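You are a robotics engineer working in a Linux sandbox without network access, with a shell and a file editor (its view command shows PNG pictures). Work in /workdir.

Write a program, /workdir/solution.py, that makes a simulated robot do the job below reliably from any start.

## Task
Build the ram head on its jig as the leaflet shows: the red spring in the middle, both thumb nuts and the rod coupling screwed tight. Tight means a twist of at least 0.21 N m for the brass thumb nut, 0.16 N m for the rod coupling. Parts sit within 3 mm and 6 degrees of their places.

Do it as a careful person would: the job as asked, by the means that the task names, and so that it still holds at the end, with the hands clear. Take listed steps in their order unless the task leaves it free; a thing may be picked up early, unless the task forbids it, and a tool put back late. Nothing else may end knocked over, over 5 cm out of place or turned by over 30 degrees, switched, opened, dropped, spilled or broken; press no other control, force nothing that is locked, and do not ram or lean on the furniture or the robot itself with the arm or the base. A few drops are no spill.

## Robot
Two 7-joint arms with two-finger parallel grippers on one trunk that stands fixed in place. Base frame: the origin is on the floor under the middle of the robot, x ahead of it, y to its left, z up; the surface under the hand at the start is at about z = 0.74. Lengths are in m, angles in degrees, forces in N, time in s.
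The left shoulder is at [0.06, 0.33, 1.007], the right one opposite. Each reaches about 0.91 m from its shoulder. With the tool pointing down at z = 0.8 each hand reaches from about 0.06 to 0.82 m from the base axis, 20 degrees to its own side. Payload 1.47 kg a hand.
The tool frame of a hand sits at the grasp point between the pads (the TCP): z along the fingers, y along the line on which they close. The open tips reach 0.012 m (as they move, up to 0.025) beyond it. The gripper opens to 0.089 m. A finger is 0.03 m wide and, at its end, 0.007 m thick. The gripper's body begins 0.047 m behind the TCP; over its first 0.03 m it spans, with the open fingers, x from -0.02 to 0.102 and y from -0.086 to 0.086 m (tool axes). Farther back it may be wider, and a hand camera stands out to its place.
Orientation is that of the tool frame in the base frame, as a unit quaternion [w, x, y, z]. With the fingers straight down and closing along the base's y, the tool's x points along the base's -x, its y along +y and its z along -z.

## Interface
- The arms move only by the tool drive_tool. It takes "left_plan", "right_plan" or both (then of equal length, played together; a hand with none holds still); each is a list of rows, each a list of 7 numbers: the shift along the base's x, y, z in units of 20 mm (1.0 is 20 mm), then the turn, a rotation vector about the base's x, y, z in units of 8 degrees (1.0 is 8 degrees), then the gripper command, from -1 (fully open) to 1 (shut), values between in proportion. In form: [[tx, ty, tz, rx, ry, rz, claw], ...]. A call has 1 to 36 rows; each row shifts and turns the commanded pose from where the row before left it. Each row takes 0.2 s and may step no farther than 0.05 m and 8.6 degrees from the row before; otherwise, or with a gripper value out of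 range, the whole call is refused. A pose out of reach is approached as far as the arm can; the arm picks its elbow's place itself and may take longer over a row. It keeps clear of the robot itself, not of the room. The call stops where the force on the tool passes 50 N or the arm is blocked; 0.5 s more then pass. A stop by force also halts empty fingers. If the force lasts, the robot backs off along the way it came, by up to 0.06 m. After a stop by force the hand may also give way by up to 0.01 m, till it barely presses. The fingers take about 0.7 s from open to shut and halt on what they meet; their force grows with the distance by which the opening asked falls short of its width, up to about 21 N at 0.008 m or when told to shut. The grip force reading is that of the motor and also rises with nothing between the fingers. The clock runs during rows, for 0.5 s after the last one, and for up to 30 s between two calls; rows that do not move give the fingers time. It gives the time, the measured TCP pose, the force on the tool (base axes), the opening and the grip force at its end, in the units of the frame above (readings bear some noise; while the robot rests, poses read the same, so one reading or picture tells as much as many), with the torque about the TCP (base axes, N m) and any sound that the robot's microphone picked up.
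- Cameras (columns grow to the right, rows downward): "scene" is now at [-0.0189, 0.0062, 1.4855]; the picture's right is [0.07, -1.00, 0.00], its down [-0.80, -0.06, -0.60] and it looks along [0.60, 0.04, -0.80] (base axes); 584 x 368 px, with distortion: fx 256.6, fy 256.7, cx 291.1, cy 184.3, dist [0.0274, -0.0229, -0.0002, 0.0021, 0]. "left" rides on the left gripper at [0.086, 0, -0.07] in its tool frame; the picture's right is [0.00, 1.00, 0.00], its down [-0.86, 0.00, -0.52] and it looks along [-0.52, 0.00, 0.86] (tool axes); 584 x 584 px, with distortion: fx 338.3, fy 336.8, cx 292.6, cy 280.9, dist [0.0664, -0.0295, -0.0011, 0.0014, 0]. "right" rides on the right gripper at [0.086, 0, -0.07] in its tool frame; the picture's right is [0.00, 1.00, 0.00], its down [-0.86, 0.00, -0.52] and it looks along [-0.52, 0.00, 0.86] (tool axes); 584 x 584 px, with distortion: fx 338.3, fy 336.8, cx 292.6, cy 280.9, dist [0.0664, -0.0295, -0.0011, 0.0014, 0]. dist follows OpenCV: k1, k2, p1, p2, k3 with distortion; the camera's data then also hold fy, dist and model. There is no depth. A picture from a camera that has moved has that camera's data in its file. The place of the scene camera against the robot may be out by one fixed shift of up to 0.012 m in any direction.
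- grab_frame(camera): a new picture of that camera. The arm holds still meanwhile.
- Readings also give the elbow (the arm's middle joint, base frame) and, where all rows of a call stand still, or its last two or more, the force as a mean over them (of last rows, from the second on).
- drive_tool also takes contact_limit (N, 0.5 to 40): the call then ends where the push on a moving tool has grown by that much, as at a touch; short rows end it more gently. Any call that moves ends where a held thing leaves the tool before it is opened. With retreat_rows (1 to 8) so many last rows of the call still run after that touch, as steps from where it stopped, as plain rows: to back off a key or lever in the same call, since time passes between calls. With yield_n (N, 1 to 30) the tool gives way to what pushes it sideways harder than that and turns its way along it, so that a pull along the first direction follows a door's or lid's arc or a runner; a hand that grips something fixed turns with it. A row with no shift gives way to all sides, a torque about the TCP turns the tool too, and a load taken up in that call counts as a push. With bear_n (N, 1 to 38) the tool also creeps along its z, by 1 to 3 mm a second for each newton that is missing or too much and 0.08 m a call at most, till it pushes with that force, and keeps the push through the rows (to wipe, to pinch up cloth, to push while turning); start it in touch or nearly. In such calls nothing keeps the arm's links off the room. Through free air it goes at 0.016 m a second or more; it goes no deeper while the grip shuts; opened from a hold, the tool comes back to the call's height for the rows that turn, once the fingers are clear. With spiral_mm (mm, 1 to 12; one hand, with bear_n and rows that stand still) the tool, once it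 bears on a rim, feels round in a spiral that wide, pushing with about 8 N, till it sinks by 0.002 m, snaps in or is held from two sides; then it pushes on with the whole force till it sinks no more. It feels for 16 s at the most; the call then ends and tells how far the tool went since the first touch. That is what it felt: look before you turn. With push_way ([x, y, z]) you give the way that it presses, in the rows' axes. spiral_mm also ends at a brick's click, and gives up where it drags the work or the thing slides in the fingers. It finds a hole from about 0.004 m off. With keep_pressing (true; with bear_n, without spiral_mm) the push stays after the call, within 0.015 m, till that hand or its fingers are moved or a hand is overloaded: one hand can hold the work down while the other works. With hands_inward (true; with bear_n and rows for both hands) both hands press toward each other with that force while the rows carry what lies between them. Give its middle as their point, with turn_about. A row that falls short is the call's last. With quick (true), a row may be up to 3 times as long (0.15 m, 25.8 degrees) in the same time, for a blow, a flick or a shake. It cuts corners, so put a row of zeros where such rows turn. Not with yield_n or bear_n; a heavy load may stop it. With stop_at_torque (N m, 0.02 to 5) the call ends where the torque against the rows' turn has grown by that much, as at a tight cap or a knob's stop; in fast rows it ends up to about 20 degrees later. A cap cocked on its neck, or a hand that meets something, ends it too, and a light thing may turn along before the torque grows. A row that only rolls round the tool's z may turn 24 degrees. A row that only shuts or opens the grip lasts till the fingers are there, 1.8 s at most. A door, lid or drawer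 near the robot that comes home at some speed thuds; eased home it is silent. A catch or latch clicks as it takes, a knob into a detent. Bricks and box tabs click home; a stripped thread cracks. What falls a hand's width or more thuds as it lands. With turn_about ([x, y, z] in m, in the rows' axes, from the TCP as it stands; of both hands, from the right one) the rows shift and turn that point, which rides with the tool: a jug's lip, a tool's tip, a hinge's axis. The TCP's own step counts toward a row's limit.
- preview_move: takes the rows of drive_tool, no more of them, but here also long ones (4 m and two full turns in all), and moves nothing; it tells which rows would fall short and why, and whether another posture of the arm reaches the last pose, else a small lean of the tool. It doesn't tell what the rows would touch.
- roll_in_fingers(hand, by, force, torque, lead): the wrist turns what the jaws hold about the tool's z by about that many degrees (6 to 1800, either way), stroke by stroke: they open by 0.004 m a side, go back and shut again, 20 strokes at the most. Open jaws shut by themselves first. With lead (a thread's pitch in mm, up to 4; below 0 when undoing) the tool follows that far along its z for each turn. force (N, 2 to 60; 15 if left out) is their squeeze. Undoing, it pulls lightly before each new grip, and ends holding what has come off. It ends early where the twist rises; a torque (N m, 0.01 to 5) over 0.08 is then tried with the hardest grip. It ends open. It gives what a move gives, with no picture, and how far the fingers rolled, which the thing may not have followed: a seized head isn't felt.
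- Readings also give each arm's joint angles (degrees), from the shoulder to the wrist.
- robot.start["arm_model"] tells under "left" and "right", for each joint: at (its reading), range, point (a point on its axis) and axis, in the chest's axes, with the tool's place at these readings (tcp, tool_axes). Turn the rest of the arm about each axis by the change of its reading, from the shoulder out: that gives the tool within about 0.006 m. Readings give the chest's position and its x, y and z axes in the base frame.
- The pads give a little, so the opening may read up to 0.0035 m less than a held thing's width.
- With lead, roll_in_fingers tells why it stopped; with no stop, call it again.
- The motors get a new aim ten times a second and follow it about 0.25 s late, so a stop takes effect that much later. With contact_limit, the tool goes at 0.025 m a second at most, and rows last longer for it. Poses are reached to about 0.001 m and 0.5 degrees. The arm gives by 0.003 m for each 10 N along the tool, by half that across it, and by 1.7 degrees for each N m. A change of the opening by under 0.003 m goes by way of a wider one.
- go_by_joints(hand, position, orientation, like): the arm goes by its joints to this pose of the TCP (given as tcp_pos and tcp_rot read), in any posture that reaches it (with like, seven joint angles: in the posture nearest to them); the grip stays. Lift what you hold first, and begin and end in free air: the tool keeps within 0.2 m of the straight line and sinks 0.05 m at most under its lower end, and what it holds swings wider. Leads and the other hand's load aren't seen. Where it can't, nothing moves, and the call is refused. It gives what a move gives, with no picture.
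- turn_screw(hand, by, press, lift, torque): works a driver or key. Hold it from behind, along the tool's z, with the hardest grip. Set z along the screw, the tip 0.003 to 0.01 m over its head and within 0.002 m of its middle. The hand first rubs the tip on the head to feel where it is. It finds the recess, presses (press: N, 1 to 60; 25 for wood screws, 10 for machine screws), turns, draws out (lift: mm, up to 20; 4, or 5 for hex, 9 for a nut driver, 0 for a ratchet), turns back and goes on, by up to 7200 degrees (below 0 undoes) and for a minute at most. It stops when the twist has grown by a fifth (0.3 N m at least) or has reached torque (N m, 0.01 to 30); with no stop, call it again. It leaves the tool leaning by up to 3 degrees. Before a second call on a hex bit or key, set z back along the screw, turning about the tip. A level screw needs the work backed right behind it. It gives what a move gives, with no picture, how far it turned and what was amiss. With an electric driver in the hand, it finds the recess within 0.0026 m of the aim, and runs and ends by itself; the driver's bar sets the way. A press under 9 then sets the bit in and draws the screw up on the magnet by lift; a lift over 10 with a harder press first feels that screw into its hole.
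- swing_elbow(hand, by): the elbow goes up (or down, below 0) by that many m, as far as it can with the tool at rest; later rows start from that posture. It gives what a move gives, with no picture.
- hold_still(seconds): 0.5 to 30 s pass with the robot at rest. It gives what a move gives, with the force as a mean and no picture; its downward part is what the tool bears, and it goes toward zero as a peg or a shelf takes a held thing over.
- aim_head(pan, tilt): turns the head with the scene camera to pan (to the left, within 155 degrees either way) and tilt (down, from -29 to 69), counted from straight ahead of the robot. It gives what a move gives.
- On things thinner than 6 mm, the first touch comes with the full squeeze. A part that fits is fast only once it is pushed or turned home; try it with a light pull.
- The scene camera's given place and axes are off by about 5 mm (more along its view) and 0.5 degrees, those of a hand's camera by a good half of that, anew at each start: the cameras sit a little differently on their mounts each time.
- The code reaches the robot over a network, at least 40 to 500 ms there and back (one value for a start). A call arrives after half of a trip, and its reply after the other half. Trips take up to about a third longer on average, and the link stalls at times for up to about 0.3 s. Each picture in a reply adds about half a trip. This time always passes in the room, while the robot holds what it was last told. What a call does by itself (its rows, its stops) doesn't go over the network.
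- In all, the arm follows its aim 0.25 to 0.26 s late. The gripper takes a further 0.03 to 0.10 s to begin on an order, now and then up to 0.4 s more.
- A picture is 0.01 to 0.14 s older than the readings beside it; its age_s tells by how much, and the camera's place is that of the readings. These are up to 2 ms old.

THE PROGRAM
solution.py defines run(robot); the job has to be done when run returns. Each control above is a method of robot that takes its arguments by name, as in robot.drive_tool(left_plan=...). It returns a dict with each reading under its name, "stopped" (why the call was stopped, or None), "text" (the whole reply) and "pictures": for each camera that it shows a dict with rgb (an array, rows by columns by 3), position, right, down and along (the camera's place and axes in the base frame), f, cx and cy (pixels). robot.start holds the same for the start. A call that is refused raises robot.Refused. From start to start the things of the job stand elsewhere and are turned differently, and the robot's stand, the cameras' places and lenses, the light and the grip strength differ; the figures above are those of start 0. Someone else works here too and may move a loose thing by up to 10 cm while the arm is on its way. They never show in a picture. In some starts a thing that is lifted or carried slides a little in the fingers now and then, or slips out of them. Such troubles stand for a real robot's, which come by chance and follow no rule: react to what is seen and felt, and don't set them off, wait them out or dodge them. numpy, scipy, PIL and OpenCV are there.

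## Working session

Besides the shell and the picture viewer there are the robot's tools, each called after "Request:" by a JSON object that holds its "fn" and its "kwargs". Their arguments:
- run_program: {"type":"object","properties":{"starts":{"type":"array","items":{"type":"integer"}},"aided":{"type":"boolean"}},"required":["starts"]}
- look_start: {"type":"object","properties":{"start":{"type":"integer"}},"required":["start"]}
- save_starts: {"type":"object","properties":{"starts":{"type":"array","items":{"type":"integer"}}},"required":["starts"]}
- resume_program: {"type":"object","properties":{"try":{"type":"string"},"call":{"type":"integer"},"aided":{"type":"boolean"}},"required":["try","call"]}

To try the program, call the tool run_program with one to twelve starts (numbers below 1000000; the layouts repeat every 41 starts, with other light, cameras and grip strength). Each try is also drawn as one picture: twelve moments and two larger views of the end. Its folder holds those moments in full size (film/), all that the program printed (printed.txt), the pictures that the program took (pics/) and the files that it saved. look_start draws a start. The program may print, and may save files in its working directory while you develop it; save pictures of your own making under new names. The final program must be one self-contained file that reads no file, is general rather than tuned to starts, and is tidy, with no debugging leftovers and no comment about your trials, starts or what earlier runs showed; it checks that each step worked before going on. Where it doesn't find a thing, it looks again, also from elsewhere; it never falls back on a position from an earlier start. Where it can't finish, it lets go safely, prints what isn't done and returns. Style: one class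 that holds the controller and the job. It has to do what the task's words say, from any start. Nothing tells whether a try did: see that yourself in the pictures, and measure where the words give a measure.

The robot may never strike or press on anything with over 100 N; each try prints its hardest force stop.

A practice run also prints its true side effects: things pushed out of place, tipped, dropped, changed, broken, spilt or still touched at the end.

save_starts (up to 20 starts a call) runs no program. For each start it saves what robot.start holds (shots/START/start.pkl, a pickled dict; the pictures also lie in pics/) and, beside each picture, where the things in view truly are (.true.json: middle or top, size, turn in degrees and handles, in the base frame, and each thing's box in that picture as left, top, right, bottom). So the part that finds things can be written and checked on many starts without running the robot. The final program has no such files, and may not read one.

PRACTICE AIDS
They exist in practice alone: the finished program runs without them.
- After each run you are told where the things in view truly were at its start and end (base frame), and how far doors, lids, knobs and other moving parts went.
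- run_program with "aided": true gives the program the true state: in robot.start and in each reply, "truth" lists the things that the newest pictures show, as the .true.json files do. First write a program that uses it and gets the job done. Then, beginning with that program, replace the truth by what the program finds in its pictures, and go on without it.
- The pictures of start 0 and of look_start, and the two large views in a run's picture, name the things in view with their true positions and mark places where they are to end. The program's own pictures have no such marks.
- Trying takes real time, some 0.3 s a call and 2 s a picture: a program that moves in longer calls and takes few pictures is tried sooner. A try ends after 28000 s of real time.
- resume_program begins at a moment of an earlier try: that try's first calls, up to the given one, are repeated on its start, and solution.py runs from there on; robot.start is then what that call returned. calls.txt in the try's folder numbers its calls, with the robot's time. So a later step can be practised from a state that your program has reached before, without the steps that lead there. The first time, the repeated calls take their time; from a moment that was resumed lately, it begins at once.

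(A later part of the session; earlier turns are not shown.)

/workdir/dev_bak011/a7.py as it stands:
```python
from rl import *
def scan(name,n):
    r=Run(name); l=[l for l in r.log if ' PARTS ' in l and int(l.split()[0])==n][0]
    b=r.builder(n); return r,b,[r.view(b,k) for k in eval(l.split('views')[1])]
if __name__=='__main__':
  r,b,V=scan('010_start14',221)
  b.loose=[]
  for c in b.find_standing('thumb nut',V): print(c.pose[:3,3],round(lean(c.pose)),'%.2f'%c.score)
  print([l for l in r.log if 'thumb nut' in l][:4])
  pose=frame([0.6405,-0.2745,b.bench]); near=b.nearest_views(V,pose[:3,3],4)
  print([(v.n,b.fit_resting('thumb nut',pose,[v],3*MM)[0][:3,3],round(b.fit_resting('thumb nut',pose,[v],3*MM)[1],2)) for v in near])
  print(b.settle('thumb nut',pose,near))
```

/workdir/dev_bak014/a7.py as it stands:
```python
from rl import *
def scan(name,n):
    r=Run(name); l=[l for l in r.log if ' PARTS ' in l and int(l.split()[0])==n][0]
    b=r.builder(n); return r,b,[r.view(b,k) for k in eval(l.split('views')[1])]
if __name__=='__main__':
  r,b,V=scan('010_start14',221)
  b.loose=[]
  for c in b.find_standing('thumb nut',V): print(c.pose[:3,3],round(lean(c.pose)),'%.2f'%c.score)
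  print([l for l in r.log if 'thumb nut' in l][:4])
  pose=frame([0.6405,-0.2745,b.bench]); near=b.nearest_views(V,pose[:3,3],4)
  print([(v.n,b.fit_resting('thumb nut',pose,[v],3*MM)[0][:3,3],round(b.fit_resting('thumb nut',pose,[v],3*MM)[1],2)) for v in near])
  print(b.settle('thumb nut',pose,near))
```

```bash
cd /workdir/dev; cat dbg.py rl.py a6.py a7.py tv.py build.sh ed.py; ls ..; ls ../runs 2>/dev/null | tail -30
```

```text
import pickle, time, traceback, builtins
np.set_printoptions(suppress=True, precision=4, linewidth=250)


FORCE = {'punch': 1, 'red spring': 1, 'yellow spring': 1, 'sleeve': 1, 'back plate': 1, 'thumb nut': 2, 'coupling': 1}


class Dbg(RamHeadBuilder):
    def __init__(self, robot):
        super().__init__(robot)
        self.f = open('log.txt', 'w'); self.n = 0; self.truth = []; self.T0 = time.time(); self.cpu = time.process_time()
        self.drops = dict(FORCE); self.rng = np.random.default_rng(int(abs(sum(robot.start['right_tcp_pos'])) * 1e4) + int(robot.start['pictures']['right']['rgb'].sum() % 100000))

    def log(self, *a):
        builtins.print('%4d %6.1f' % (self.n, self.readings['t']), *a, file=self.f, flush=True)

    def command(self, control, **kw):
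        self.n += 1
        try:
            return super().command(control, **kw)
        finally:
            r = self.readings
            h = kw.get('hand') or ('left' if 'left_plan' in kw else 'right' if 'right_plan' in kw else None)
            if h:
                o = {k: v for k, v in kw.items() if not k.endswith('plan') and k != 'hand'}
                foot = '' if not self.load else 'foot %s' % np.round((self.held_pose()[:3, 3] - self.jig[:3, 3]) * 1000, 1)
                self.log('    .', control[:5], h, len(kw.get(h + '_plan', [])), o or '', self.stance(h)[:3], np.round(self.stance(h)[3:], 1), foot, 'gap', r[h + '_finger_gap'], 'F', r[h + '_force'],
                         'J', [round(a) for a in r[h + '_joint angles']], 'E', np.round(r[h + '_elbow'], 2), 'STOP ' + r['stopped'][:110] if r['stopped'] else '', r.get('fingers rolled', ''),
                         *[(k, v) for k, v in r.items() if 'sound' in k or 'heard' in k])

    def look(self, hand):
        self.command("hold_still", seconds=0.5)
        r = self.robot.grab_frame(camera=hand); self.n += 1
        self.truth = r.get('truth', [])
        if isinstance(self.truth, dict): self.truth = self.truth.get('things', [])
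        v = self.make_view(hand, r["pictures"][hand], self.gap(hand)); v.n = self.n; v.truth = self.truth
        self.log('  look', hand, 'gap', self.gap(hand))
        return v

    def true(self, kind, pose):
        c = carry(pose, SHAPES[kind].height / 2 * UP)
        if not self.truth: return ''
        n = min(self.truth, key=lambda a: norm(np.array(a['centre']) - c))
        return 'TRUE %s err %s tilt %s' % (n['name'], np.round((c - n['centre']) * 1000, 1), n.get('tilt'))

    def fit(self, kind, pose, views, freedoms, floor=0.0):
        self.prev = getattr(self, 'last', None)
        self.last = super().fit(kind, pose, views, freedoms, floor) + (pose, views)
        return self.last[:2]

    def note(self, tag, kind, **more):
        pose, score, before, views = self.last
        with open('notes.pkl', 'ab') as f:
            pickle.dump(dict(tag=tag, kind=kind, pose=pose, score=score, before=before, n=views[0].n, hand=views[0].hand, gap=views[0].gap, truth=self.truth, **more), f)
        return pose, score, before, views

    def fit_resting(self, kind, pose, views, span):
        out = super().fit_resting(kind, pose, views, span)
        if span > 10 * MM:
            self.note('hover', kind)
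            self.log('  HOVER', kind, 'score %.2f col %.2f' % (out[1], self.colour_share(kind, out[0], views)), 'shift', np.round((out[0] - pose)[:3, 3] * 1000, 1), self.true(kind, out[0]))
        return out

    def check_hold(self):
        kind, hand = self.load.kind, self.load.hand
        out = super().check_hold()
        pose, score, before, views = self.note('hold', kind)
        T = self.tool(hand); R = T[:3, :3]
        d = R.T @ (carry(pose, SHAPES[kind].middle) - carry(before, SHAPES[kind].middle)) * 1000
        a = R.T @ Rotation.from_matrix(pose[:3, :3] @ before[:3, :3].T).as_rotvec(degrees=True)
        self.log('  HOLD', kind, 'score %.2f/%.2f' % (self.prev[1], score), 'd', d.round(1), 'a %.1f' % a[1], 'SLID' if out else '', 'prior', self.true(kind, before), *(['fit', self.true(kind, pose)] if out else []))
        return out

    def seen_height(self, seat, view):
        out = super().seen_height(seat, view)
        pose, score, before, views = self.note('seat', seat.kind, seat=seat.pose)
        self.log('  SEEN', seat.kind, 'score %.2f col %.2f' % (score, self.colour_share(seat.kind, pose, [view])), 'd', np.round((pose - seat.pose)[:3, 3] * 1000, 1), 'NONE' if out is None else '', self.true(seat.kind, seat.pose))
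        return out

    def look_all(self, views):
        seen = {}
        for v in views:
            for a in getattr(v, 'truth', []):
                if a.get('tilt') or apart(a['centre'], self.jig[:3, 3]) < 0.12 and a['centre'][2] > 0.755: seen[a['name'], round(a['centre'][0], 2), round(a['centre'][1], 2)] = a
        for a in seen.values():
            if a.get('tilt', 0) > 5: self.log('   ODDTRUE', a['name'], a['centre'], 'tilt', a.get('tilt'))

    def accept(self, candidates, least):
        n = len(self.loose); super().accept(candidates, least)
        rest = sorted((c for c in candidates if not any(c is p or (apart(c.pose[:3, 3], p.pose[:3, 3]) < 0.008 and lean(p.pose) < 1 and lean(c.pose) < 1) for p in self.loose)), key=lambda c: -c.score)
        if least < 0.4 and candidates: self.log('   cands', least, 'took', [(p.kind[:5], round(p.score, 2), round(lean(p.pose))) for p in self.loose[n:]], 'left', [(c.kind[:5], round(c.score, 2), round(lean(c.pose)), carry(c.pose, SHAPES[c.kind].height / 2 * UP).round(3).tolist()) for c in rest[:5]])

    def place(self, target, end):
        hand, kind = self.load.hand, self.load.kind
        if FORCE and target.on_jig and self.drops.get(kind, 0) > 0 and self.rng.random() < (0.3 if kind == 'punch' else 0.45 if kind == 'yellow spring' else 1):
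            self.drops[kind] -= 1
            part = self.rng.choice([0.0, self.rng.uniform(0, 0.5), self.rng.uniform(0.5, 1.0)], p=[0.35, 0.35, 0.3])
            a, b = self.stance(hand), self.stance(hand, raised(end, target.lift) @ inv(self.load.hold))
            mid = a + part * (b - a); mid[2] = max(mid[2], a[2] + 0.075)
            if apart(mid, self.jig[:3, 3]) < 0.13: mid[2] = b[2]
            if part > 0:
                self.travel(hand, frame(mid[:3], attitude(*mid[3:])))
            else:
                self.rise(hand, mid[2])
            self.log('FORCED DROP', kind, 'part %.2f' % part, 'foot', self.held_pose()[:3, 3])
            step = np.r_[0.2 * unit((b - a)[:3] * [1, 1, 0]) * self.rng.uniform(0.03, 0.15), 0, 0, 0] * (part > 0 and apart(mid, self.jig[:3, 3]) > 0.16)
            self.opening[hand] = self.load.width + 0.005
            self.play(hand, [step, step, 0 * step])
            self.set_fingers(hand, 0.0)
        super().place(target, end)

    def search(self, views):
        T = time.time()
        super().search(views)
        self.look_all(views)
        self.log('PARTS %.0fs jig' % (time.time() - T), self.jig[:3, 3], 'yaw %.2f' % np.degrees(self.jig[1, 0]), 'missing', {k: self.missing(k) for k in PARTS if self.missing(k)}, 'views', [v.n for v in views])
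        for p in self.loose: self.log('   part' if lean(p.pose) < 1 and p.score > 0.4 else '   ODD', p.kind, p.pose[:3, 3], 'lean %.0f score %.2f' % (lean(p.pose), p.score))
        self.dump()

    def dump(self):
        st = {k: getattr(self, k) for k in ('camera_in_tool', 'mount_error', 'opening', 'mat', 'jig', 'bench', 'loose', 'seats', 'failed', 'load', 'hand', 'scans', 'ghosts')}
        st['readings'] = {k: v for k, v in self.readings.items() if k != 'pictures'}
        with open('states.pkl', 'ab') as f: pickle.dump((self.n, st), f)
        if getattr(self, 'saved', None) is not self.relief:
            self.saved = self.relief; np.savez_compressed('map_%04d.npz' % self.n, relief=self.relief, on_mat=self.on_mat)

    def choose(self, seat):
        self.dump(); T = time.time()
        part, m = super().choose(seat)
        mid = carry(m.grip.hold, SHAPES[part.kind].middle) * 1000
        a, b = self.stance(m.hand, m.pick), self.stance(m.hand, m.put)
        self.log('MOVE %s #%d %s %s cost %.1f from %s yaw %.0f tilt %.0f to %s yaw %.0f tilt %.0f across %.0f depth %.1f (%.0fs, real %.0f)' % (part.kind, [s is seat for s in self.seats].index(True), m.hand, 'SEAT' if m.target.on_jig else 'stop %.0f>%.0f w%.0f p%.0f' % (lean(part.pose), lean(m.target.ends[0]), m.grip.width * 1000, m.grip.play * 1000), m.cost, a[:3].round(3), a[3], a[4], b[:3].round(3), b[3], b[4], mid[0], tip_depth(m.grip.width) * 1000 - mid[2], time.time() - T, time.time() - self.T0))
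        return part, m

    def insert(self, seat, end):
        n = self.n; out = super().insert(seat, end)
        self.log('  INSERT', seat.kind, out, 'calls', self.n - n, 'rest', np.round((self.held_pose() - end)[:3, 3] * 1000, 1))
        return out

    def measure_twist(self, hand, enough):
        out = super().measure_twist(hand, enough); self.log('  TWIST %.3f' % out); return out


def run(robot):
    global print
    b = Dbg(robot)
    def print(*a):
        b.log('PRINT', *a); builtins.print('%d' % b.n, *a)
    try:
        b.build()
    except Exception:
        print(traceback.format_exc())
    b.log('END real %.0f' % (time.time() - b.T0))
"""load a dbg run"""
import sys, glob, json, pickle, re, time
sys.path.insert(0,'/workdir/dev')
import subprocess
src=''.join(open('/workdir/dev/%s.py'%p).read() for p in ('p0_head','p1_motion','p2_vision','p3_plan','p4_job'))
exec(compile(src,'/workdir/dev/clean.py','exec'))
from util import montage
np.set_printoptions(suppress=True, precision=4, linewidth=250)
def pickles(path):
    out=[]
    with open(path,'rb') as f:
        while True:
            try: out.append(pickle.load(f))
            except EOFError: return out
class Run:
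    def __init__(s,name):
        s.d='/workdir/runs/%s/'%name
        s.log=open(s.d+'log.txt').read().splitlines()
        looks=[l.split() for l in s.log if ' look ' in l[:22]]
        pics=[p for p in sorted(glob.glob(s.d+'pics/*.png'),key=lambda p:int(p.split('/')[-1].split('_')[0])) if not p.split('/')[-1].startswith('000_')]
        s.looks={int(l[0]):(l[3],float(l[5]),p) for l,p in zip(looks,pics)}
        s.states=pickles(s.d+'states.pkl'); 
        try: s.notes=pickles(s.d+'notes.pkl')
        except FileNotFoundError: s.notes=[]
    def builder(s,n):
        st=[x for k,x in s.states if k<=n]
        st=st[-1] if st else s.states[0][1]
        b=RamHeadBuilder.__new__(RamHeadBuilder); b.ghosts=[]; b.__dict__.update(pickle.loads(pickle.dumps(st)))
        maps=sorted(glob.glob(s.d+'map_*.npz')); m=[p for p in maps if int(p[-8:-4])<=n] or maps[:1]
        z=np.load(m[-1]); b.relief,b.on_mat=z['relief'],z['on_mat']
        return b
    def view(s,b,n):
        hand,gap,p=s.looks[n]
        pic=json.load(open(p[:-4]+'.json')); pic['rgb']=cv2.imread(p)[:,:,::-1]
        v=b.make_view(hand,pic,gap); v.n=n
        return v
def overlay(t,v,kind,pose,half=45,k=4,draw=True,floor=0.0,at=None):
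    c=t.project(v,carry(pose if at is None else at,[SHAPES[kind].height*0.7*UP]))[0]
    M=np.float32([[k,0,-k*(c[0]-half)],[0,k,-k*(c[1]-half)]])
    im=cv2.warpAffine(v.rgb,M,(int(2*half*k),int(2*half*k)),flags=cv2.INTER_CUBIC)
    if draw:
        for p in t.project(v,carry(pose,t.outline(kind,pose,v,floor).points)): cv2.circle(im,tuple(np.rint(M@[*p,1]).astype(int)),1,(255,0,255),-1)
    return im
from rl import *
# on-top cases: name:n  -> hunt on the jig with the recorded jig views
for spec in sys.argv[1:]:
    name,n,kind=spec.split(':'); n=int(n); kind=[k for k in PARTS if k.startswith(kind)][0]
    r=Run('014_start'+name); b=r.builder(n)
    b.relief[b.stamp(np.zeros_like(b.relief),b.solids()[:12])>0]=b.bench
    if name=='7' and n>600:
        for s in b.seats[:7]: s.filled=True
    b.loose=[p for p in b.loose if lean(p.pose)<1 and p.score>0.4]
    ks=[k for k in r.looks if k<=n][-4:-1]
    V=b.set_aside([r.view(b,k) for k in ks])
    T=time.time(); F=b.find_anyhow(kind,b.jig[:3,3],0.12,V)
    print(spec,ks,'%.0fs'%(time.time()-T),[l.split('ODDTRUE')[1] for l in r.log if 'ODDTRUE' in l and int(l.split()[0])==n])
    F.sort(key=lambda f:-f.score)
    for f in F[:5]: print('   %.2f'%f.score,carry(f.pose,SHAPES[kind].height/2*UP),'lean %.0f'%lean(f.pose))
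    ims=[overlay(b,v,kind,F[0].pose,half=150 if 'back' in kind else 75,k=1.2 if 'back' in kind else 2.4) for v in V]+[cv2.resize((V[0].rgb*(0.4+0.6*(V[0].clear[...,None]>0))).astype(np.uint8),(360,360))]
    montage(ims,4,'/tmp/m_%s_%d.png'%(name,n))
from rl import *
r=Run('014_start3'); n=175; b=r.builder(n); kind='punch'
b.relief[b.stamp(np.zeros_like(b.relief),b.solids()[:12])>0]=b.bench
b.loose=[p for p in b.loose if lean(p.pose)<1 and p.score>0.4]
V=b.set_aside([r.view(b,k) for k in (166,169,172)])
best=None
for h in range(0,360,6):
    p=resting(kind,0,0,0,80,h); p[:3,3]+=np.array([0.631,-0.014,0.802])-carry(p,0.03*UP)
    s=np.mean([b.agreement(v,b.outline(kind,p,v,coloured=True),p[None])[0] for v in V])
    if not best or s>best[0]: best=s,p,h
print(best); f=b.settle(kind,best[1],V,True); print(f.score,lean(f.pose),carry(f.pose,.03*UP),b.colour_share(kind,f.pose,V))
for v in V: print([b.agreement(v,b.outline(kind,f.pose,v,coloured=c),f.pose[None])[0] for c in (False,True)], b.share_in_sight(kind,f.pose,v))
ims=[overlay(b,v,kind,f.pose,half=75,k=2.4) for v in V]
for v in V:
    w=Record(**vars(v)); w.rgb=(v.rgb*(0.4+0.6*(v.clear[...,None]>0))).astype(np.uint8); ims.append(overlay(b,w,kind,f.pose,half=75,k=2.4,draw=False))
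for v in V:
    w=Record(**vars(v)); w.rgb=np.dstack([b.colour_mask(v,'grey')*255]*3); ims.append(overlay(b,w,kind,f.pose,half=75,k=2.4,draw=True))
montage(ims,3,'/tmp/m.png'); print(len(attitudes(kind)),{k:len(attitudes(k)) for k in PARTS})
import cProfile,pstats
pr=cProfile.Profile(); pr.enable(); b.find_anyhow(kind,np.array([0.631,-0.014,0.8]),0.03,V); pr.disable(); pstats.Stats(pr).sort_stats('tottime').print_stats(14)
import sys, json, time; sys.path.insert(0,'/workdir/dev')
from util import *
np.set_printoptions(suppress=True,precision=4,linewidth=170)
os.system('cd /workdir/dev; cat p0_head.py p1_motion.py p2_vision.py p3_plan.py p4_job.py > clean.py')
from clean import *
def mk(s):
    st=pickle.load(open('/workdir/shots/%d/start.pkl'%s,'rb'))
    return RamHeadBuilder(Record(start=st))
def views(t,s):
    fs=sorted(glob.glob('/workdir/runs/006_start%d/pic_*.pkl'%s))
    return [t.make_view(f.split('_')[-1][:-4],pickle.load(open(f,'rb'))['pic'],0.089) for f in fs]
def truth(s): return json.load(open('/workdir/shots/%d/pics/000_scene.true.json'%s))['things']
def errs(t,s):
    th=truth(s); E=[]
    for f in t.loose:
        p=carry(f.pose,SHAPES[f.kind].height/2*UP); n=min(th,key=lambda a:apart(a['centre'],p))
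        if apart(n['centre'],p)<0.015: E.append((p-n['centre'])*1000)
    E=np.array(E); print('   err mean',E.mean(0).round(2),'rms',np.sqrt((E**2).mean(0)).round(2),'max',abs(E).max(0).round(1))
def mapimg(t):
    h=t.terrain()-t.bench
    im=cv2.applyColorMap((np.sqrt(np.clip(h/0.28,0,1))*255).astype(np.uint8),cv2.COLORMAP_TURBO)[:,:,::-1].copy()
    im[~t.on_mat]//=2
    return cv2.resize(im[::-1,::-1],None,fx=0.5,fy=0.5,interpolation=cv2.INTER_AREA)
if __name__=='__main__':
  for s in map(int,sys.argv[1:]):
    t=mk(s); V=views(t,s); T=[time.time()]
    t.scan=lambda: V[:6]+V[10:16]
    it=iter(V[6:10]+V[16:]); t.view_jig=lambda *a: next(it)
    def acc(c,least,f=t.accept):
        f(c,least)
        if least!=0.4: print('   rej',least,[(x.kind[:6],round(x.score,2),round(lean(x.pose)),carry(x.pose,0.03*UP)[:2].round(3).tolist()) for x in sorted(c,key=lambda c:-c.score) if not any(x is p for p in t.loose) and (lean(x.pose)>45 or not any(apart(x.pose[:3,3],p.pose[:3,3])<0.015 for p in t.loose))][:7])
    t.accept=acc
    t.search=t.find_parts; t.survey(); print(s,t.jig[:3,3],'%.0f s'%(time.time()-T[0])); errs(t,s)
    print('   missing',{k:t.missing(k) for k in PARTS if t.missing(k)})
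    print('   accepted',{k:[(round(p.score,2),)+((round(lean(p.pose)),) if lean(p.pose)>1 else ())+((round((carry(p.pose,part_points(k))[:,2].min()-t.bench)*1000,1),) if abs(carry(p.pose,part_points(k))[:,2].min()-t.bench)>1e-4 else ()) for p in t.loose if p.kind==k] for k in PARTS})
    cv2.imwrite('/tmp/map%d.png'%s,mapimg(t)[:,:,::-1])
    del t.accept,t.scan,t.view_jig,t.search
    pickle.dump(t.__dict__,open('/tmp/state%d.pkl'%s,'wb'))
  import resource; print('maxrss MB',resource.getrusage(resource.RUSAGE_SELF).ru_maxrss/1024)
#!/bin/bash
cd /workdir/dev
cat p0_head.py p1_motion.py p2_vision.py p3_plan.py p4_job.py > /workdir/dev/clean.py
if [ "$1" = dbg ]; then cat clean.py dbg.py > ../solution.py; else cp clean.py ../solution.py; fi
python3 -m py_compile ../solution.py && wc -l ../solution.py; rm -rf ../__pycache__
def sub(path, pairs):
    s=open('/workdir/dev/'+path).read()
    for a,b in pairs:
        assert s.count(a)==1,(path,a,s.count(a))
        s=s.replace(a,b)
    open('/workdir/dev/'+path,'w').write(s)
dev
dev_bak010
dev_bak011
dev_bak014
pics
runs
shots
solution.py
start0
002_start1
003_start0
004_start0
005_start0
006_start14
006_start15
006_start18
006_start2
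006_start7
006_start8
007_start0
008_start0
009_start0
010_start0
010_start14
010_start2
011_start0
011_start14
011_start2
011_start4
012_start2
013_start0
014_start1
014_start18
014_start3
014_start5
014_start7
014_start8
```

```bash
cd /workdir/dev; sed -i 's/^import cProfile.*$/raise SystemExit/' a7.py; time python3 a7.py
```

```text
(np.float64(0.10863126894333891), array([[-0.0182,  0.9945, -0.1029,  0.6341],
       [-0.1727, -0.1045, -0.9794,  0.0154],
       [-0.9848,  0.    ,  0.1736,  0.7968],
       [ 0.    ,  0.    ,  0.    ,  1.    ]]), 264)
0.27034914790464065 80.0 [ 0.6318 -0.014   0.802 ] 1.0
[np.float64(0.2601073841043377), np.float64(0.294393098390052)] 0.3734183614864848
[np.float64(0.27470131385418695), np.float64(0.27470131385418695)] 0.5326860563518966
[np.float64(0.24497588524389063), np.float64(0.17830921857722398)] 0.25895321262018667
171 {'punch': 171, 'red spring': 93, 'yellow spring': 93, 'sleeve': 132, 'back plate': 90, 'thumb nut': 128, 'coupling': 199}
real	0m2.880s
user	0m2.732s
sys	0m0.496s
```

View /tmp/m.png

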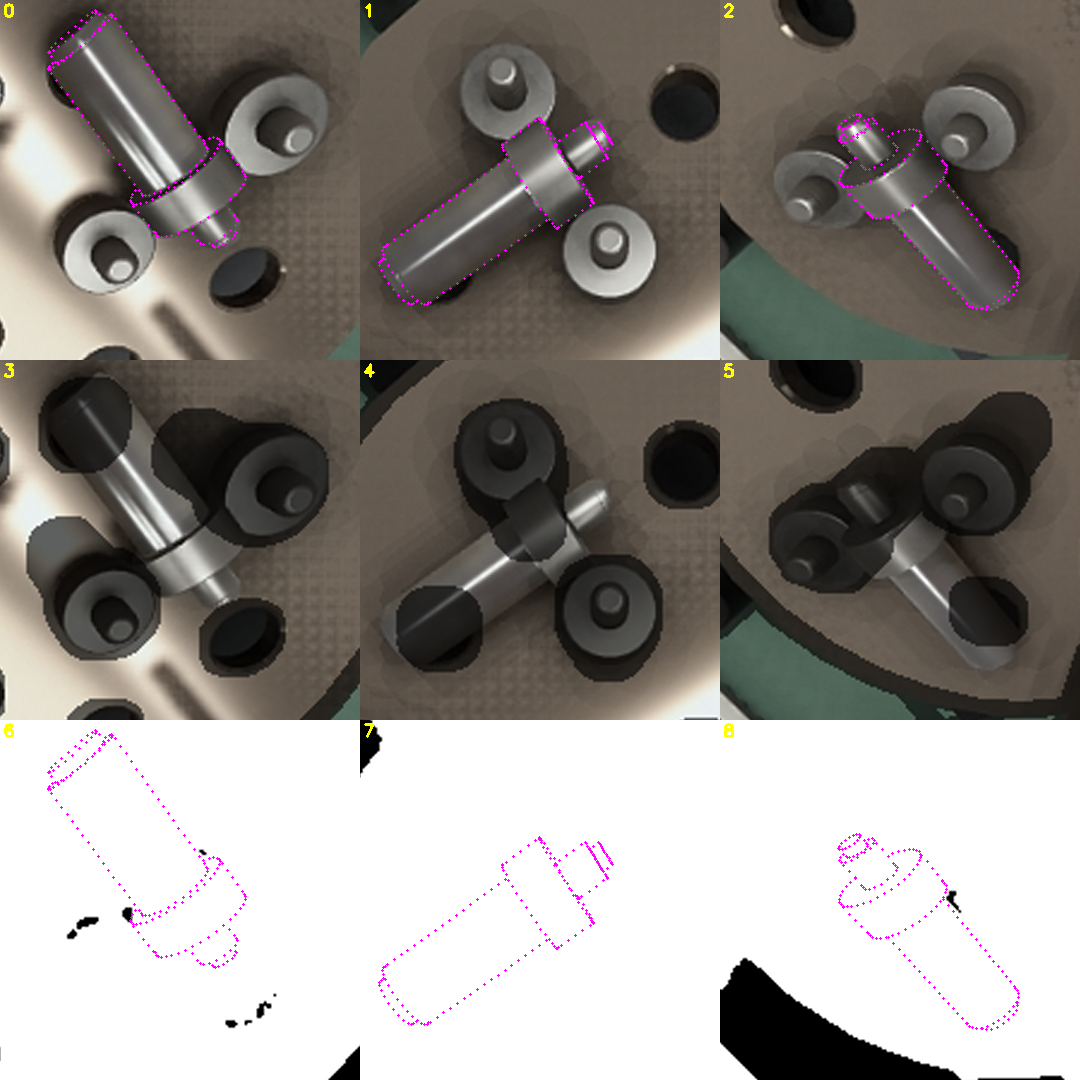

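```bash
cd /workdir/dev; for s in 1 3 5 7 8 18; do echo == $s; grep -E "ODDTRUE|PARTS|FORCED" ../runs/014_start$s/log.txt | cut -c1-230 | awk '!seen[$3$4$5$6$7$8$9$10]++' | head -40; done
```

```text
== 1
  64  124.9 PARTS 129s jig [ 0.6099 -0.0799  0.7408] yaw -0.03 missing {} views [4, 7, 10, 13, 16, 19, 23, 26, 29, 32, 35, 38, 41, 44, 47, 50, 55, 58, 61, 64]
  90  204.4 FORCED DROP punch part 0.93 foot [ 0.6404 -0.0854  0.8658]
 133  283.0    ODDTRUE ram punch [0.746, -0.014, 0.75] tilt 85
 133  283.0 PARTS 53s jig [ 0.6099 -0.0799  0.7408] yaw -0.03 missing {} views [97, 100, 103, 106, 109, 114, 118, 121, 124, 127, 130, 133]
 293  641.4 FORCED DROP red spring part 0.08 foot [ 0.4309 -0.2677  0.8165]
 338  720.1 PARTS 41s jig [ 0.6099 -0.0799  0.7408] yaw -0.03 missing {} views [303, 306, 309, 312, 315, 318, 323, 326, 329, 332, 335, 338]
 367  805.8 FORCED DROP yellow spring part 0.58 foot [ 0.5438 -0.1469  0.8649]
 409  876.3    ODDTRUE yellow spring [0.454, -0.18, 0.752] tilt 180
 409  876.3 PARTS 24s jig [ 0.6099 -0.0799  0.7408] yaw -0.03 missing {} views [374, 377, 380, 383, 386, 389, 394, 397, 400, 403, 406, 409]
 536 1152.3 FORCED DROP sleeve part 0.80 foot [ 0.6179 -0.1683  0.872 ]
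 580 1224.1    ODDTRUE yellow spring [0.568, -0.079, 0.814] tilt 180
 580 1224.1 PARTS 20s jig [ 0.6099 -0.0799  0.7408] yaw -0.03 missing {} views [546, 549, 552, 555, 558, 561, 565, 568, 571, 574, 577, 580]
 646 1379.3 PARTS 40s jig [ 0.6099 -0.0799  0.7408] yaw -0.03 missing {} views [612, 615, 618, 621, 624, 627, 631, 634, 637, 640, 643, 646]
 678 1483.5 FORCED DROP back plate part 0.75 foot [ 0.6392 -0.0091  0.8701]
 745 1621.1    ODDTRUE ram back plate [0.701, 0.036, 0.786] tilt 21
 745 1621.1 PARTS 88s jig [ 0.6099 -0.0799  0.7408] yaw -0.03 missing {'back plate': 1} views [688, 691, 694, 697, 700, 703, 707, 710, 713, 716, 719, 722]
 808 1761.4 PARTS 93s jig [ 0.6099 -0.0799  0.7408] yaw -0.03 missing {'back plate': 1} views [750, 753, 756, 759, 762, 765, 770, 773, 776, 779, 782, 785]
 875 1916.8 PARTS 87s jig [ 0.6099 -0.0799  0.7408] yaw -0.03 missing {'back plate': 1} views [816, 819, 822, 825, 828, 833, 837, 840, 843, 846, 849, 852]
 938 2049.0 PARTS 71s jig [ 0.6099 -0.0799  0.7408] yaw -0.03 missing {'back plate': 1} views [880, 883, 886, 889, 892, 895, 900, 903, 906, 909, 912, 915]
1004 2191.3 PARTS 83s jig [ 0.6099 -0.0799  0.7408] yaw -0.03 missing {'back plate': 1} views [946, 949, 952, 955, 958, 961, 966, 969, 972, 975, 978, 981]
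1067 2340.1 PARTS 100s jig [ 0.6099 -0.0799  0.7408] yaw -0.03 missing {'back plate': 1} views [1009, 1012, 1015, 1018, 1021, 1024, 1029, 1032, 1035, 1038, 1041, 1044]
1130 2485.9 PARTS 115s jig [ 0.6099 -0.0799  0.7408] yaw -0.03 missing {'back plate': 1} views [1072, 1075, 1078, 1081, 1084, 1087, 1092, 1095, 1098, 1101, 1104, 1107]
1193 2620.2 PARTS 73s jig [ 0.6099 -0.0799  0.7408] yaw -0.03 missing {'back plate': 1} views [1135, 1138, 1141, 1144, 1147, 1150, 1155, 1158, 1161, 1164, 1167, 1170]
1259 2775.3 PARTS 102s jig [ 0.6099 -0.0799  0.7408] yaw -0.03 missing {'back plate': 1} views [1201, 1204, 1207, 1210, 1213, 1216, 1221, 1224, 1227, 1230, 1233, 1236]
1322 2932.0 PARTS 113s jig [ 0.6099 -0.0799  0.7408] yaw -0.03 missing {'back plate': 1} views [1264, 1267, 1270, 1273, 1276, 1279, 1284, 1287, 1290, 1293, 1296, 1299]
1365 3015.5 PARTS 16s jig [ 0.6099 -0.0799  0.7408] yaw -0.03 missing {} views [1330, 1333, 1336, 1339, 1342, 1345, 1350, 1353, 1356, 1359, 1362, 1365]
== 3
  65  116.8 PARTS 173s jig [ 0.6101 -0.0303  0.7396] yaw -0.00 missing {} views [5, 8, 11, 14, 17, 20, 24, 27, 30, 33, 36, 39, 42, 45, 48, 51, 56, 59, 62, 65]
 109  222.0 FORCED DROP punch part 0.90 foot [0.6262 0.0145 0.865 ]
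 175  364.3    ODDTRUE ram punch [0.631, -0.014, 0.802] tilt 80
 175  364.3 PARTS 265s jig [ 0.6101 -0.0303  0.7396] yaw -0.00 missing {} views [116, 119, 122, 125, 128, 133, 137, 140, 143, 146, 149, 152]
 248  549.1 PARTS 217s jig [ 0.6101 -0.0303  0.7396] yaw -0.00 missing {'punch': 1} views [190, 193, 196, 199, 202, 205, 210, 213, 216, 219, 222, 225]
 337  769.5 PARTS 256s jig [ 0.6101 -0.0303  0.7396] yaw -0.00 missing {} views [279, 282, 285, 288, 291, 294, 299, 302, 305, 308, 311, 314]
 424  975.4 PARTS 273s jig [ 0.6101 -0.0303  0.7396] yaw -0.00 missing {} views [366, 369, 372, 375, 378, 381, 386, 389, 392, 395, 398, 401]
 511 1193.8    ODDTRUE ram punch [0.631, -0.014, 0.802] tilt 79
 511 1193.8 PARTS 172s jig [ 0.6101 -0.0303  0.7396] yaw -0.00 missing {'punch': 1} views [453, 456, 459, 462, 465, 468, 473, 476, 479, 482, 485, 488]
 598 1397.4 PARTS 200s jig [ 0.6101 -0.0303  0.7396] yaw -0.00 missing {} views [540, 543, 546, 549, 552, 555, 560, 563, 566, 569, 572, 575]
 685 1609.8 PARTS 216s jig [ 0.6101 -0.0303  0.7396] yaw -0.00 missing {} views [627, 630, 633, 636, 639, 642, 647, 650, 653, 656, 659, 662]
 772 1819.1 PARTS 176s jig [ 0.6101 -0.0303  0.7396] yaw -0.00 missing {} views [714, 717, 720, 723, 726, 729, 734, 737, 740, 743, 746, 749]
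 859 2028.4 PARTS 229s jig [ 0.6101 -0.0303  0.7396] yaw -0.00 missing {} views [801, 804, 807, 810, 813, 816, 821, 824, 827, 830, 833, 836]
 946 2237.4 PARTS 284s jig [ 0.6101 -0.0303  0.7396] yaw -0.00 missing {} views [888, 891, 894, 897, 900, 903, 908, 911, 914, 917, 920, 923]
1033 2444.8 PARTS 300s jig [ 0.6101 -0.0303  0.7396] yaw -0.00 missing {} views [975, 978, 981, 984, 987, 990, 995, 998, 1001, 1004, 1007, 1010]
== 5
  65   94.0 PARTS 159s jig [0.6596 0.0699 0.7412] yaw -0.03 missing {} views [4, 7, 10, 13, 16, 19, 24, 27, 30, 33, 36, 39, 42, 45, 48, 51, 56, 59, 62, 65]
 112  196.9 FORCED DROP punch part 0.51 foot [0.5926 0.2119 0.8146]
 156  251.2    ODDTRUE ram punch [0.477, 0.226, 0.75] tilt 85
 156  251.2 PARTS 68s jig [0.6596 0.0699 0.7412] yaw -0.03 missing {} views [122, 125, 128, 131, 134, 137, 141, 144, 147, 150, 153, 156]
 275  456.4 FORCED DROP red spring part 0.00 foot [ 0.4393 -0.1542  0.8157]
 320  512.2 PARTS 31s jig [0.6596 0.0699 0.7412] yaw -0.03 missing {} views [285, 288, 291, 294, 297, 300, 305, 308, 311, 314, 317, 320]
 348  585.8 FORCED DROP yellow spring part 0.00 foot [ 0.563  -0.0508  0.8159]
 393  642.2 PARTS 40s jig [0.6596 0.0699 0.7412] yaw -0.03 missing {} views [358, 361, 364, 367, 370, 373, 378, 381, 384, 387, 390, 393]
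 519  872.3 FORCED DROP sleeve part 0.13 foot [0.5091 0.1458 0.8161]
 563  924.9 PARTS 46s jig [0.6596 0.0699 0.7412] yaw -0.03 missing {} views [529, 532, 535, 538, 541, 544, 548, 551, 554, 557, 560, 563]
 613 1018.9 PARTS 27s jig [0.6596 0.0699 0.7412] yaw -0.03 missing {} views [578, 581, 584, 587, 590, 593, 598, 601, 604, 607, 610, 613]
 662 1139.1 FORCED DROP back plate part 0.00 foot [0.7353 0.3004 0.8148]
 707 1196.0 PARTS 48s jig [0.6596 0.0699 0.7412] yaw -0.03 missing {} views [673, 676, 679, 682, 685, 688, 692, 695, 698, 701, 704, 707]
 736 1275.3 FORCED DROP thumb nut part 0.97 foot [0.6621 0.0054 0.874 ]
 777 1323.1    ODDTRUE brass thumb nut [0.7, -0.041, 0.748] tilt 180
 777 1323.1 PARTS 32s jig [0.6596 0.0699 0.7412] yaw -0.03 missing {} views [743, 746, 749, 752, 755, 758, 762, 765, 768, 771, 774, 777]
 827 1419.7 PARTS 24s jig [0.6596 0.0699 0.7412] yaw -0.03 missing {} views [792, 795, 798, 801, 804, 807, 812, 815, 818, 821, 824, 827]
 894 1544.3    ODDTRUE brass thumb nut [0.395, 0.023, 0.748] tilt 180
 894 1544.3 PARTS 22s jig [0.6596 0.0699 0.7412] yaw -0.03 missing {} views [859, 862, 865, 868, 871, 874, 879, 882, 885, 888, 891, 894]
 974 1692.2    ODDTRUE brass thumb nut [0.659, 0.008, 0.843] tilt 180
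1041 2030.3 PARTS 53s jig [0.6596 0.0699 0.7412] yaw -0.03 missing {} views [995, 998, 1001, 1004, 1007, 1010, 1015, 1018, 1021, 1024, 1027, 1030]
1086 2126.1 PARTS 17s jig [0.6596 0.0699 0.7412] yaw -0.03 missing {} views [1052, 1055, 1058, 1061, 1064, 1067, 1071, 1074, 1077, 1080, 1083, 1086]
1145 2599.1    ODDTRUE brass thumb nut [0.66, 0.008, 0.843] tilt 180
1280 3346.2    ODDTRUE brass thumb nut [0.66, 0.007, 0.843] tilt 180
1280 3346.2 PARTS 18s jig [0.6596 0.0699 0.7412] yaw -0.03 missing {} views [1245, 1248, 1251, 1254, 1257, 1260, 1265, 1268, 1271, 1274, 1277, 1280]
1332 3567.8 PARTS 28s jig [0.6596 0.0699 0.7412] yaw -0.03 missing {} views [1298, 1301, 1304, 1307, 1310, 1313, 1317, 1320, 1323, 1326, 1329, 1332]
1586 4751.7    ODDTRUE brass thumb nut [0.66, 0.009, 0.843] tilt 180
1586 4751.7 PARTS 21s jig [0.6596 0.0699 0.7412] yaw -0.03 missing {} views [1551, 1554, 1557, 1560, 1563, 1566, 1571, 1574, 1577, 1580, 1583, 1586]
== 7
  64  106.2 PARTS 129s jig [ 0.7098 -0.0794  0.7408] yaw 0.05 missing {} views [4, 7, 10, 13, 16, 19, 23, 26, 29, 32, 35, 38, 41, 44, 47, 50, 55, 58, 61, 64]
 109  248.0 FORCED DROP punch part 0.00 foot [0.7821 0.3173 0.816 ]
 176  372.7    ODDTRUE ram punch [0.778, 0.241, 0.755] tilt 74
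 176  372.7 PARTS 235s jig [ 0.7098 -0.0794  0.7408] yaw 0.05 missing {} views [119, 122, 125, 128, 131, 134, 138, 141, 144, 147, 150, 153]
 326  669.9 PARTS 221s jig [ 0.7098 -0.0794  0.7408] yaw 0.05 missing {} views [267, 270, 273, 276, 279, 282, 286, 289, 292, 295, 298, 301]
 399  842.8 PARTS 250s jig [ 0.7098 -0.0794  0.7408] yaw 0.05 missing {} views [342, 345, 348, 351, 354, 357, 361, 364, 367, 370, 373, 376]
 465  982.1    ODDTRUE ram punch [0.453, 0.026, 0.75] tilt 85
 465  982.1 PARTS 61s jig [ 0.7098 -0.0794  0.7408] yaw 0.05 missing {} views [431, 434, 437, 440, 443, 446, 450, 453, 456, 459, 462, 465]
 510 1104.8 FORCED DROP red spring part 0.00 foot [ 0.5032 -0.28    0.8161]
 555 1165.2 PARTS 28s jig [ 0.7098 -0.0794  0.7408] yaw 0.05 missing {} views [520, 523, 526, 529, 532, 535, 540, 543, 546, 549, 552, 555]
 603 1301.7 FORCED DROP yellow spring part 0.83 foot [ 0.7306 -0.1139  0.8626]
 677 1445.3    ODDTRUE yellow spring [0.729, -0.112, 0.818] tilt 22
 677 1445.3 PARTS 225s jig [ 0.7098 -0.0794  0.7408] yaw 0.05 missing {'punch': 1} views [619, 622, 625, 628, 631, 634, 639, 642, 645, 648, 651, 654]
 750 1621.6 PARTS 255s jig [ 0.7098 -0.0794  0.7408] yaw 0.05 missing {'punch': 1, 'yellow spring': 1} views [690, 693, 698, 701, 704, 707, 712, 715, 718, 721, 724, 727]
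 815 1783.1 PARTS 253s jig [ 0.7098 -0.0794  0.7408] yaw 0.05 missing {'yellow spring': 1} views [755, 760, 763, 766, 769, 772, 777, 780, 783, 786, 789, 792]
 885 1951.6 PARTS 310s jig [ 0.7098 -0.0794  0.7408] yaw 0.05 missing {'yellow spring': 1} views [828, 831, 834, 837, 840, 843, 847, 850, 853, 856, 859, 862]
 955 2121.6 PARTS 263s jig [ 0.7098 -0.0794  0.7408] yaw 0.05 missing {'punch': 1, 'yellow spring': 1} views [898, 901, 904, 907, 910, 913, 917, 920, 923, 926, 929, 932]
1018 2276.5 PARTS 360s jig [ 0.7098 -0.0794  0.7408] yaw 0.05 missing {'punch': 1} views [960, 963, 966, 969, 972, 975, 980, 983, 986, 989, 992, 995]
== 8
  64   97.0 PARTS 138s jig [ 0.6594 -0.0796  0.741 ] yaw 0.06 missing {} views [4, 7, 10, 13, 16, 19, 23, 26, 29, 32, 35, 38, 41, 44, 47, 50, 55, 58, 61, 64]
  90  162.3 FORCED DROP punch part 0.38 foot [ 0.602  -0.0794  0.8659]
 156  286.7 PARTS 244s jig [ 0.6594 -0.0796  0.741 ] yaw 0.06 missing {} views [97, 100, 103, 106, 111, 114, 118, 121, 124, 127, 130, 133]
 295  553.4 FORCED DROP red spring part 0.90 foot [ 0.6561 -0.1106  0.8656]
 362  666.5    ODDTRUE red spring [0.666, -0.101, 0.803] tilt 87
 362  666.5 PARTS 170s jig [ 0.6594 -0.0796  0.741 ] yaw 0.06 missing {} views [305, 308, 311, 314, 317, 320, 324, 327, 330, 333, 336, 339]
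 426  821.5 PARTS 186s jig [ 0.6594 -0.0796  0.741 ] yaw 0.06 missing {} views [367, 370, 373, 376, 379, 384, 388, 391, 394, 397, 400, 403]
 534 1009.5    ODDTRUE red spring [0.659, -0.08, 0.814] tilt 180
 534 1009.5 PARTS 37s jig [ 0.6594 -0.0796  0.741 ] yaw 0.06 missing {} views [499, 502, 505, 508, 511, 514, 519, 522, 525, 528, 531, 534]
 543 1056.8 FORCED DROP yellow spring part 0.00 foot [ 0.7091 -0.2341  0.8154]
 588 1111.5 PARTS 62s jig [ 0.6594 -0.0796  0.741 ] yaw 0.06 missing {} views [554, 557, 560, 563, 566, 569, 573, 576, 579, 582, 585, 588]
 714 1325.3 FORCED DROP sleeve part 0.38 foot [ 0.6279 -0.1813  0.8717]
 759 1380.2 PARTS 21s jig [ 0.6594 -0.0796  0.741 ] yaw 0.06 missing {} views [724, 727, 730, 733, 736, 739, 744, 747, 750, 753, 756, 759]
 807 1486.1 FORCED DROP back plate part 0.01 foot [0.7728 0.1244 0.8154]
 852 1538.9 PARTS 30s jig [ 0.6594 -0.0796  0.741 ] yaw 0.06 missing {} views [818, 821, 824, 827, 830, 833, 837, 840, 843, 846, 849, 852]
 880 1608.1 FORCED DROP thumb nut part 0.00 foot [ 0.7614 -0.1907  0.8164]
 925 1661.2 PARTS 27s jig [ 0.6594 -0.0796  0.741 ] yaw 0.06 missing {} views [891, 894, 897, 900, 903, 906, 910, 913, 916, 919, 922, 925]
 934 1697.9 FORCED DROP thumb nut part 0.42 foot [ 0.7347 -0.2597  0.8166]
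 980 1755.1 PARTS 18s jig [ 0.6594 -0.0796  0.741 ] yaw 0.06 missing {} views [945, 948, 951, 954, 957, 960, 965, 968, 971, 974, 977, 980]
1094 2203.4 PARTS 11s jig [ 0.6594 -0.0796  0.741 ] yaw 0.06 missing {} views [1060, 1063, 1066, 1069, 1072, 1075, 1079, 1082, 1085, 1088, 1091, 1094]
1117 2292.1 FORCED DROP coupling part 0.45 foot [ 0.6631 -0.2309  0.8164]
1166 2353.5 PARTS 19s jig [ 0.6594 -0.0796  0.741 ] yaw 0.06 missing {} views [1131, 1134, 1137, 1140, 1143, 1146, 1151, 1154, 1157, 1160, 1163, 1166]
== 18
  64  110.3    ODDTRUE ram punch [0.487, -0.097, 0.75] tilt 85
  64  110.3 PARTS 178s jig [ 0.6105 -0.1295  0.7403] yaw 0.18 missing {} views [4, 7, 10, 13, 16, 19, 23, 26, 29, 32, 35, 38, 41, 44, 47, 50, 55, 58, 61, 64]
 152  289.6 PARTS 96s jig [ 0.6105 -0.1295  0.7403] yaw 0.18 missing {} views [117, 120, 123, 126, 129, 132, 137, 140, 143, 146, 149, 152]
 202  396.3 PARTS 76s jig [ 0.6105 -0.1295  0.7403] yaw 0.18 missing {} views [167, 170, 173, 176, 179, 182, 187, 190, 193, 196, 199, 202]
 274  542.3    ODDTRUE ram punch [0.625, 0.099, 0.75] tilt 85
 274  542.3 PARTS 51s jig [ 0.6105 -0.1295  0.7403] yaw 0.18 missing {} views [239, 242, 245, 248, 251, 254, 259, 262, 265, 268, 271, 274]
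 381  749.7    ODDTRUE ram punch [0.441, -0.098, 0.75] tilt 85
 381  749.7 PARTS 55s jig [ 0.6105 -0.1295  0.7403] yaw 0.18 missing {} views [346, 349, 352, 355, 358, 361, 366, 369, 372, 375, 378, 381]
 406  828.9 FORCED DROP punch part 0.45 foot [ 0.4893 -0.0847  0.8153]
 451  893.4    ODDTRUE ram punch [0.415, -0.259, 0.75] tilt 85
 451  893.4 PARTS 138s jig [ 0.6105 -0.1295  0.7403] yaw 0.18 missing {} views [416, 419, 422, 425, 428, 431, 436, 439, 442, 445, 448, 451]
 520 1043.5    ODDTRUE ram punch [0.412, -0.008, 0.75] tilt 85
 520 1043.5    ODDTRUE ram punch [0.642, 0.142, 0.75] tilt 85
 520 1043.5 PARTS 64s jig [ 0.6105 -0.1295  0.7403] yaw 0.18 missing {} views [485, 488, 491, 494, 497, 500, 505, 508, 511, 514, 517, 520]
 571 1156.8    ODDTRUE ram punch [0.417, -0.013, 0.75] tilt 85
 571 1156.8 PARTS 70s jig [ 0.6105 -0.1295  0.7403] yaw 0.18 missing {} views [537, 540, 543, 546, 549, 552, 556, 559, 562, 565, 568, 571]
 665 1363.1 FORCED DROP red spring part 0.00 foot [ 0.4155 -0.4301  0.8169]
 710 1426.8 PARTS 35s jig [ 0.6105 -0.1295  0.7403] yaw 0.18 missing {} views [675, 678, 681, 684, 687, 690, 695, 698, 701, 704, 707, 710]
 801 1598.5 PARTS 33s jig [ 0.6105 -0.1295  0.7403] yaw 0.18 missing {} views [766, 769, 772, 775, 778, 781, 786, 789, 792, 795, 798, 801]
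 810 1647.4 FORCED DROP yellow spring part 0.00 foot [ 0.4004 -0.2853  0.8162]
 855 1710.9 PARTS 49s jig [ 0.6105 -0.1295  0.7403] yaw 0.18 missing {} views [820, 823, 826, 829, 832, 835, 840, 843, 846, 849, 852, 855]
 961 1926.8 FORCED DROP sleeve part 0.00 foot [ 0.6109 -0.3961  0.8145]
1005 1987.4 PARTS 24s jig [ 0.6105 -0.1295  0.7403] yaw 0.18 missing {} views [971, 974, 977, 980, 983, 986, 990, 993, 996, 999, 1002, 1005]
1056 2119.2 FORCED DROP back plate part 0.38 foot [0.6755 0.0065 0.8152]
1101 2186.0 PARTS 25s jig [ 0.6105 -0.1295  0.7403] yaw 0.18 missing {} views [1067, 1070, 1073, 1076, 1079, 1082, 1086, 1089, 1092, 1095, 1098, 1101]
1128 2254.5 FORCED DROP thumb nut part 0.00 foot [ 0.614  -0.3097  0.8142]
1228 2432.8 PARTS 21s jig [ 0.6105 -0.1295  0.7403] yaw 0.18 missing {} views [1194, 1197, 1200, 1203, 1206, 1209, 1213, 1216, 1219, 1222, 1225, 1228]
1321 2918.5 FORCED DROP coupling part 0.96 foot [ 0.6176 -0.1419  0.8926]
1386 3044.0 PARTS 190s jig [ 0.6105 -0.1295  0.7403] yaw 0.18 missing {'coupling': 1} views [1328, 1331, 1334, 1337, 1340, 1343, 1348, 1351, 1354, 1357, 1360, 1363]
1450 3200.8 PARTS 176s jig [ 0.6105 -0.1295  0.7403] yaw 0.18 missing {'coupling': 1} views [1391, 1394, 1397, 1400, 1403, 1408, 1412, 1415, 1418, 1421, 1424, 1427]
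1513 3348.7 PARTS 156s jig [ 0.6105 -0.1295  0.7403] yaw 0.18 missing {} views [1455, 1458, 1461, 1464, 1467, 1470, 1475, 1478, 1481, 1484, 1487, 1490]
1581 3504.4 PARTS 155s jig [ 0.6105 -0.1295  0.7403] yaw 0.18 missing {'coupling': 1} views [1523, 1526, 1529, 1532, 1535, 1538, 1543, 1546, 1549, 1552, 1555, 1558]
1645 3655.6 PARTS 111s jig [ 0.6105 -0.1295  0.7403] yaw 0.18 missing {'coupling': 1} views [1586, 1589, 1592, 1595, 1598, 1603, 1607, 1610, 1613, 1616, 1619, 1622]
1708 3798.0 PARTS 142s jig [ 0.6105 -0.1295  0.7403] yaw 0.18 missing {'coupling': 1} views [1650, 1653, 1656, 1659, 1662, 1665, 1670, 1673, 1676, 1679, 1682, 1685]
1773 3955.7 PARTS 136s jig [ 0.6105 -0.1295  0.7403] yaw 0.18 missing {'coupling': 1} views [1713, 1718, 1721, 1724, 1727, 1730, 1735, 1738, 1741, 1744, 1747, 1750]
1836 4099.2 PARTS 162s jig [ 0.6105 -0.1295  0.7403] yaw 0.18 missing {'coupling': 1} views [1778, 1781, 1784, 1787, 1790, 1793, 1798, 1801, 1804, 1807, 1810, 1813]
1901 4257.8 PARTS 154s jig [ 0.6105 -0.1295  0.7403] yaw 0.18 missing {'coupling': 1} views [1841, 1846, 1849, 1852, 1855, 1858, 1863, 1866, 1869, 1872, 1875, 1878]
1964 4408.2 PARTS 143s jig [ 0.6105 -0.1295  0.7403] yaw 0.18 missing {'coupling': 1} views [1906, 1909, 1912, 1915, 1918, 1921, 1926, 1929, 1932, 1935, 1938, 1941]
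2029 4566.9 PARTS 149s jig [ 0.6105 -0.1295  0.7403] yaw 0.18 missing {'coupling': 1} views [1969, 1974, 1977, 1980, 1983, 1986, 1991, 1994, 1997, 2000, 2003, 2006]
```

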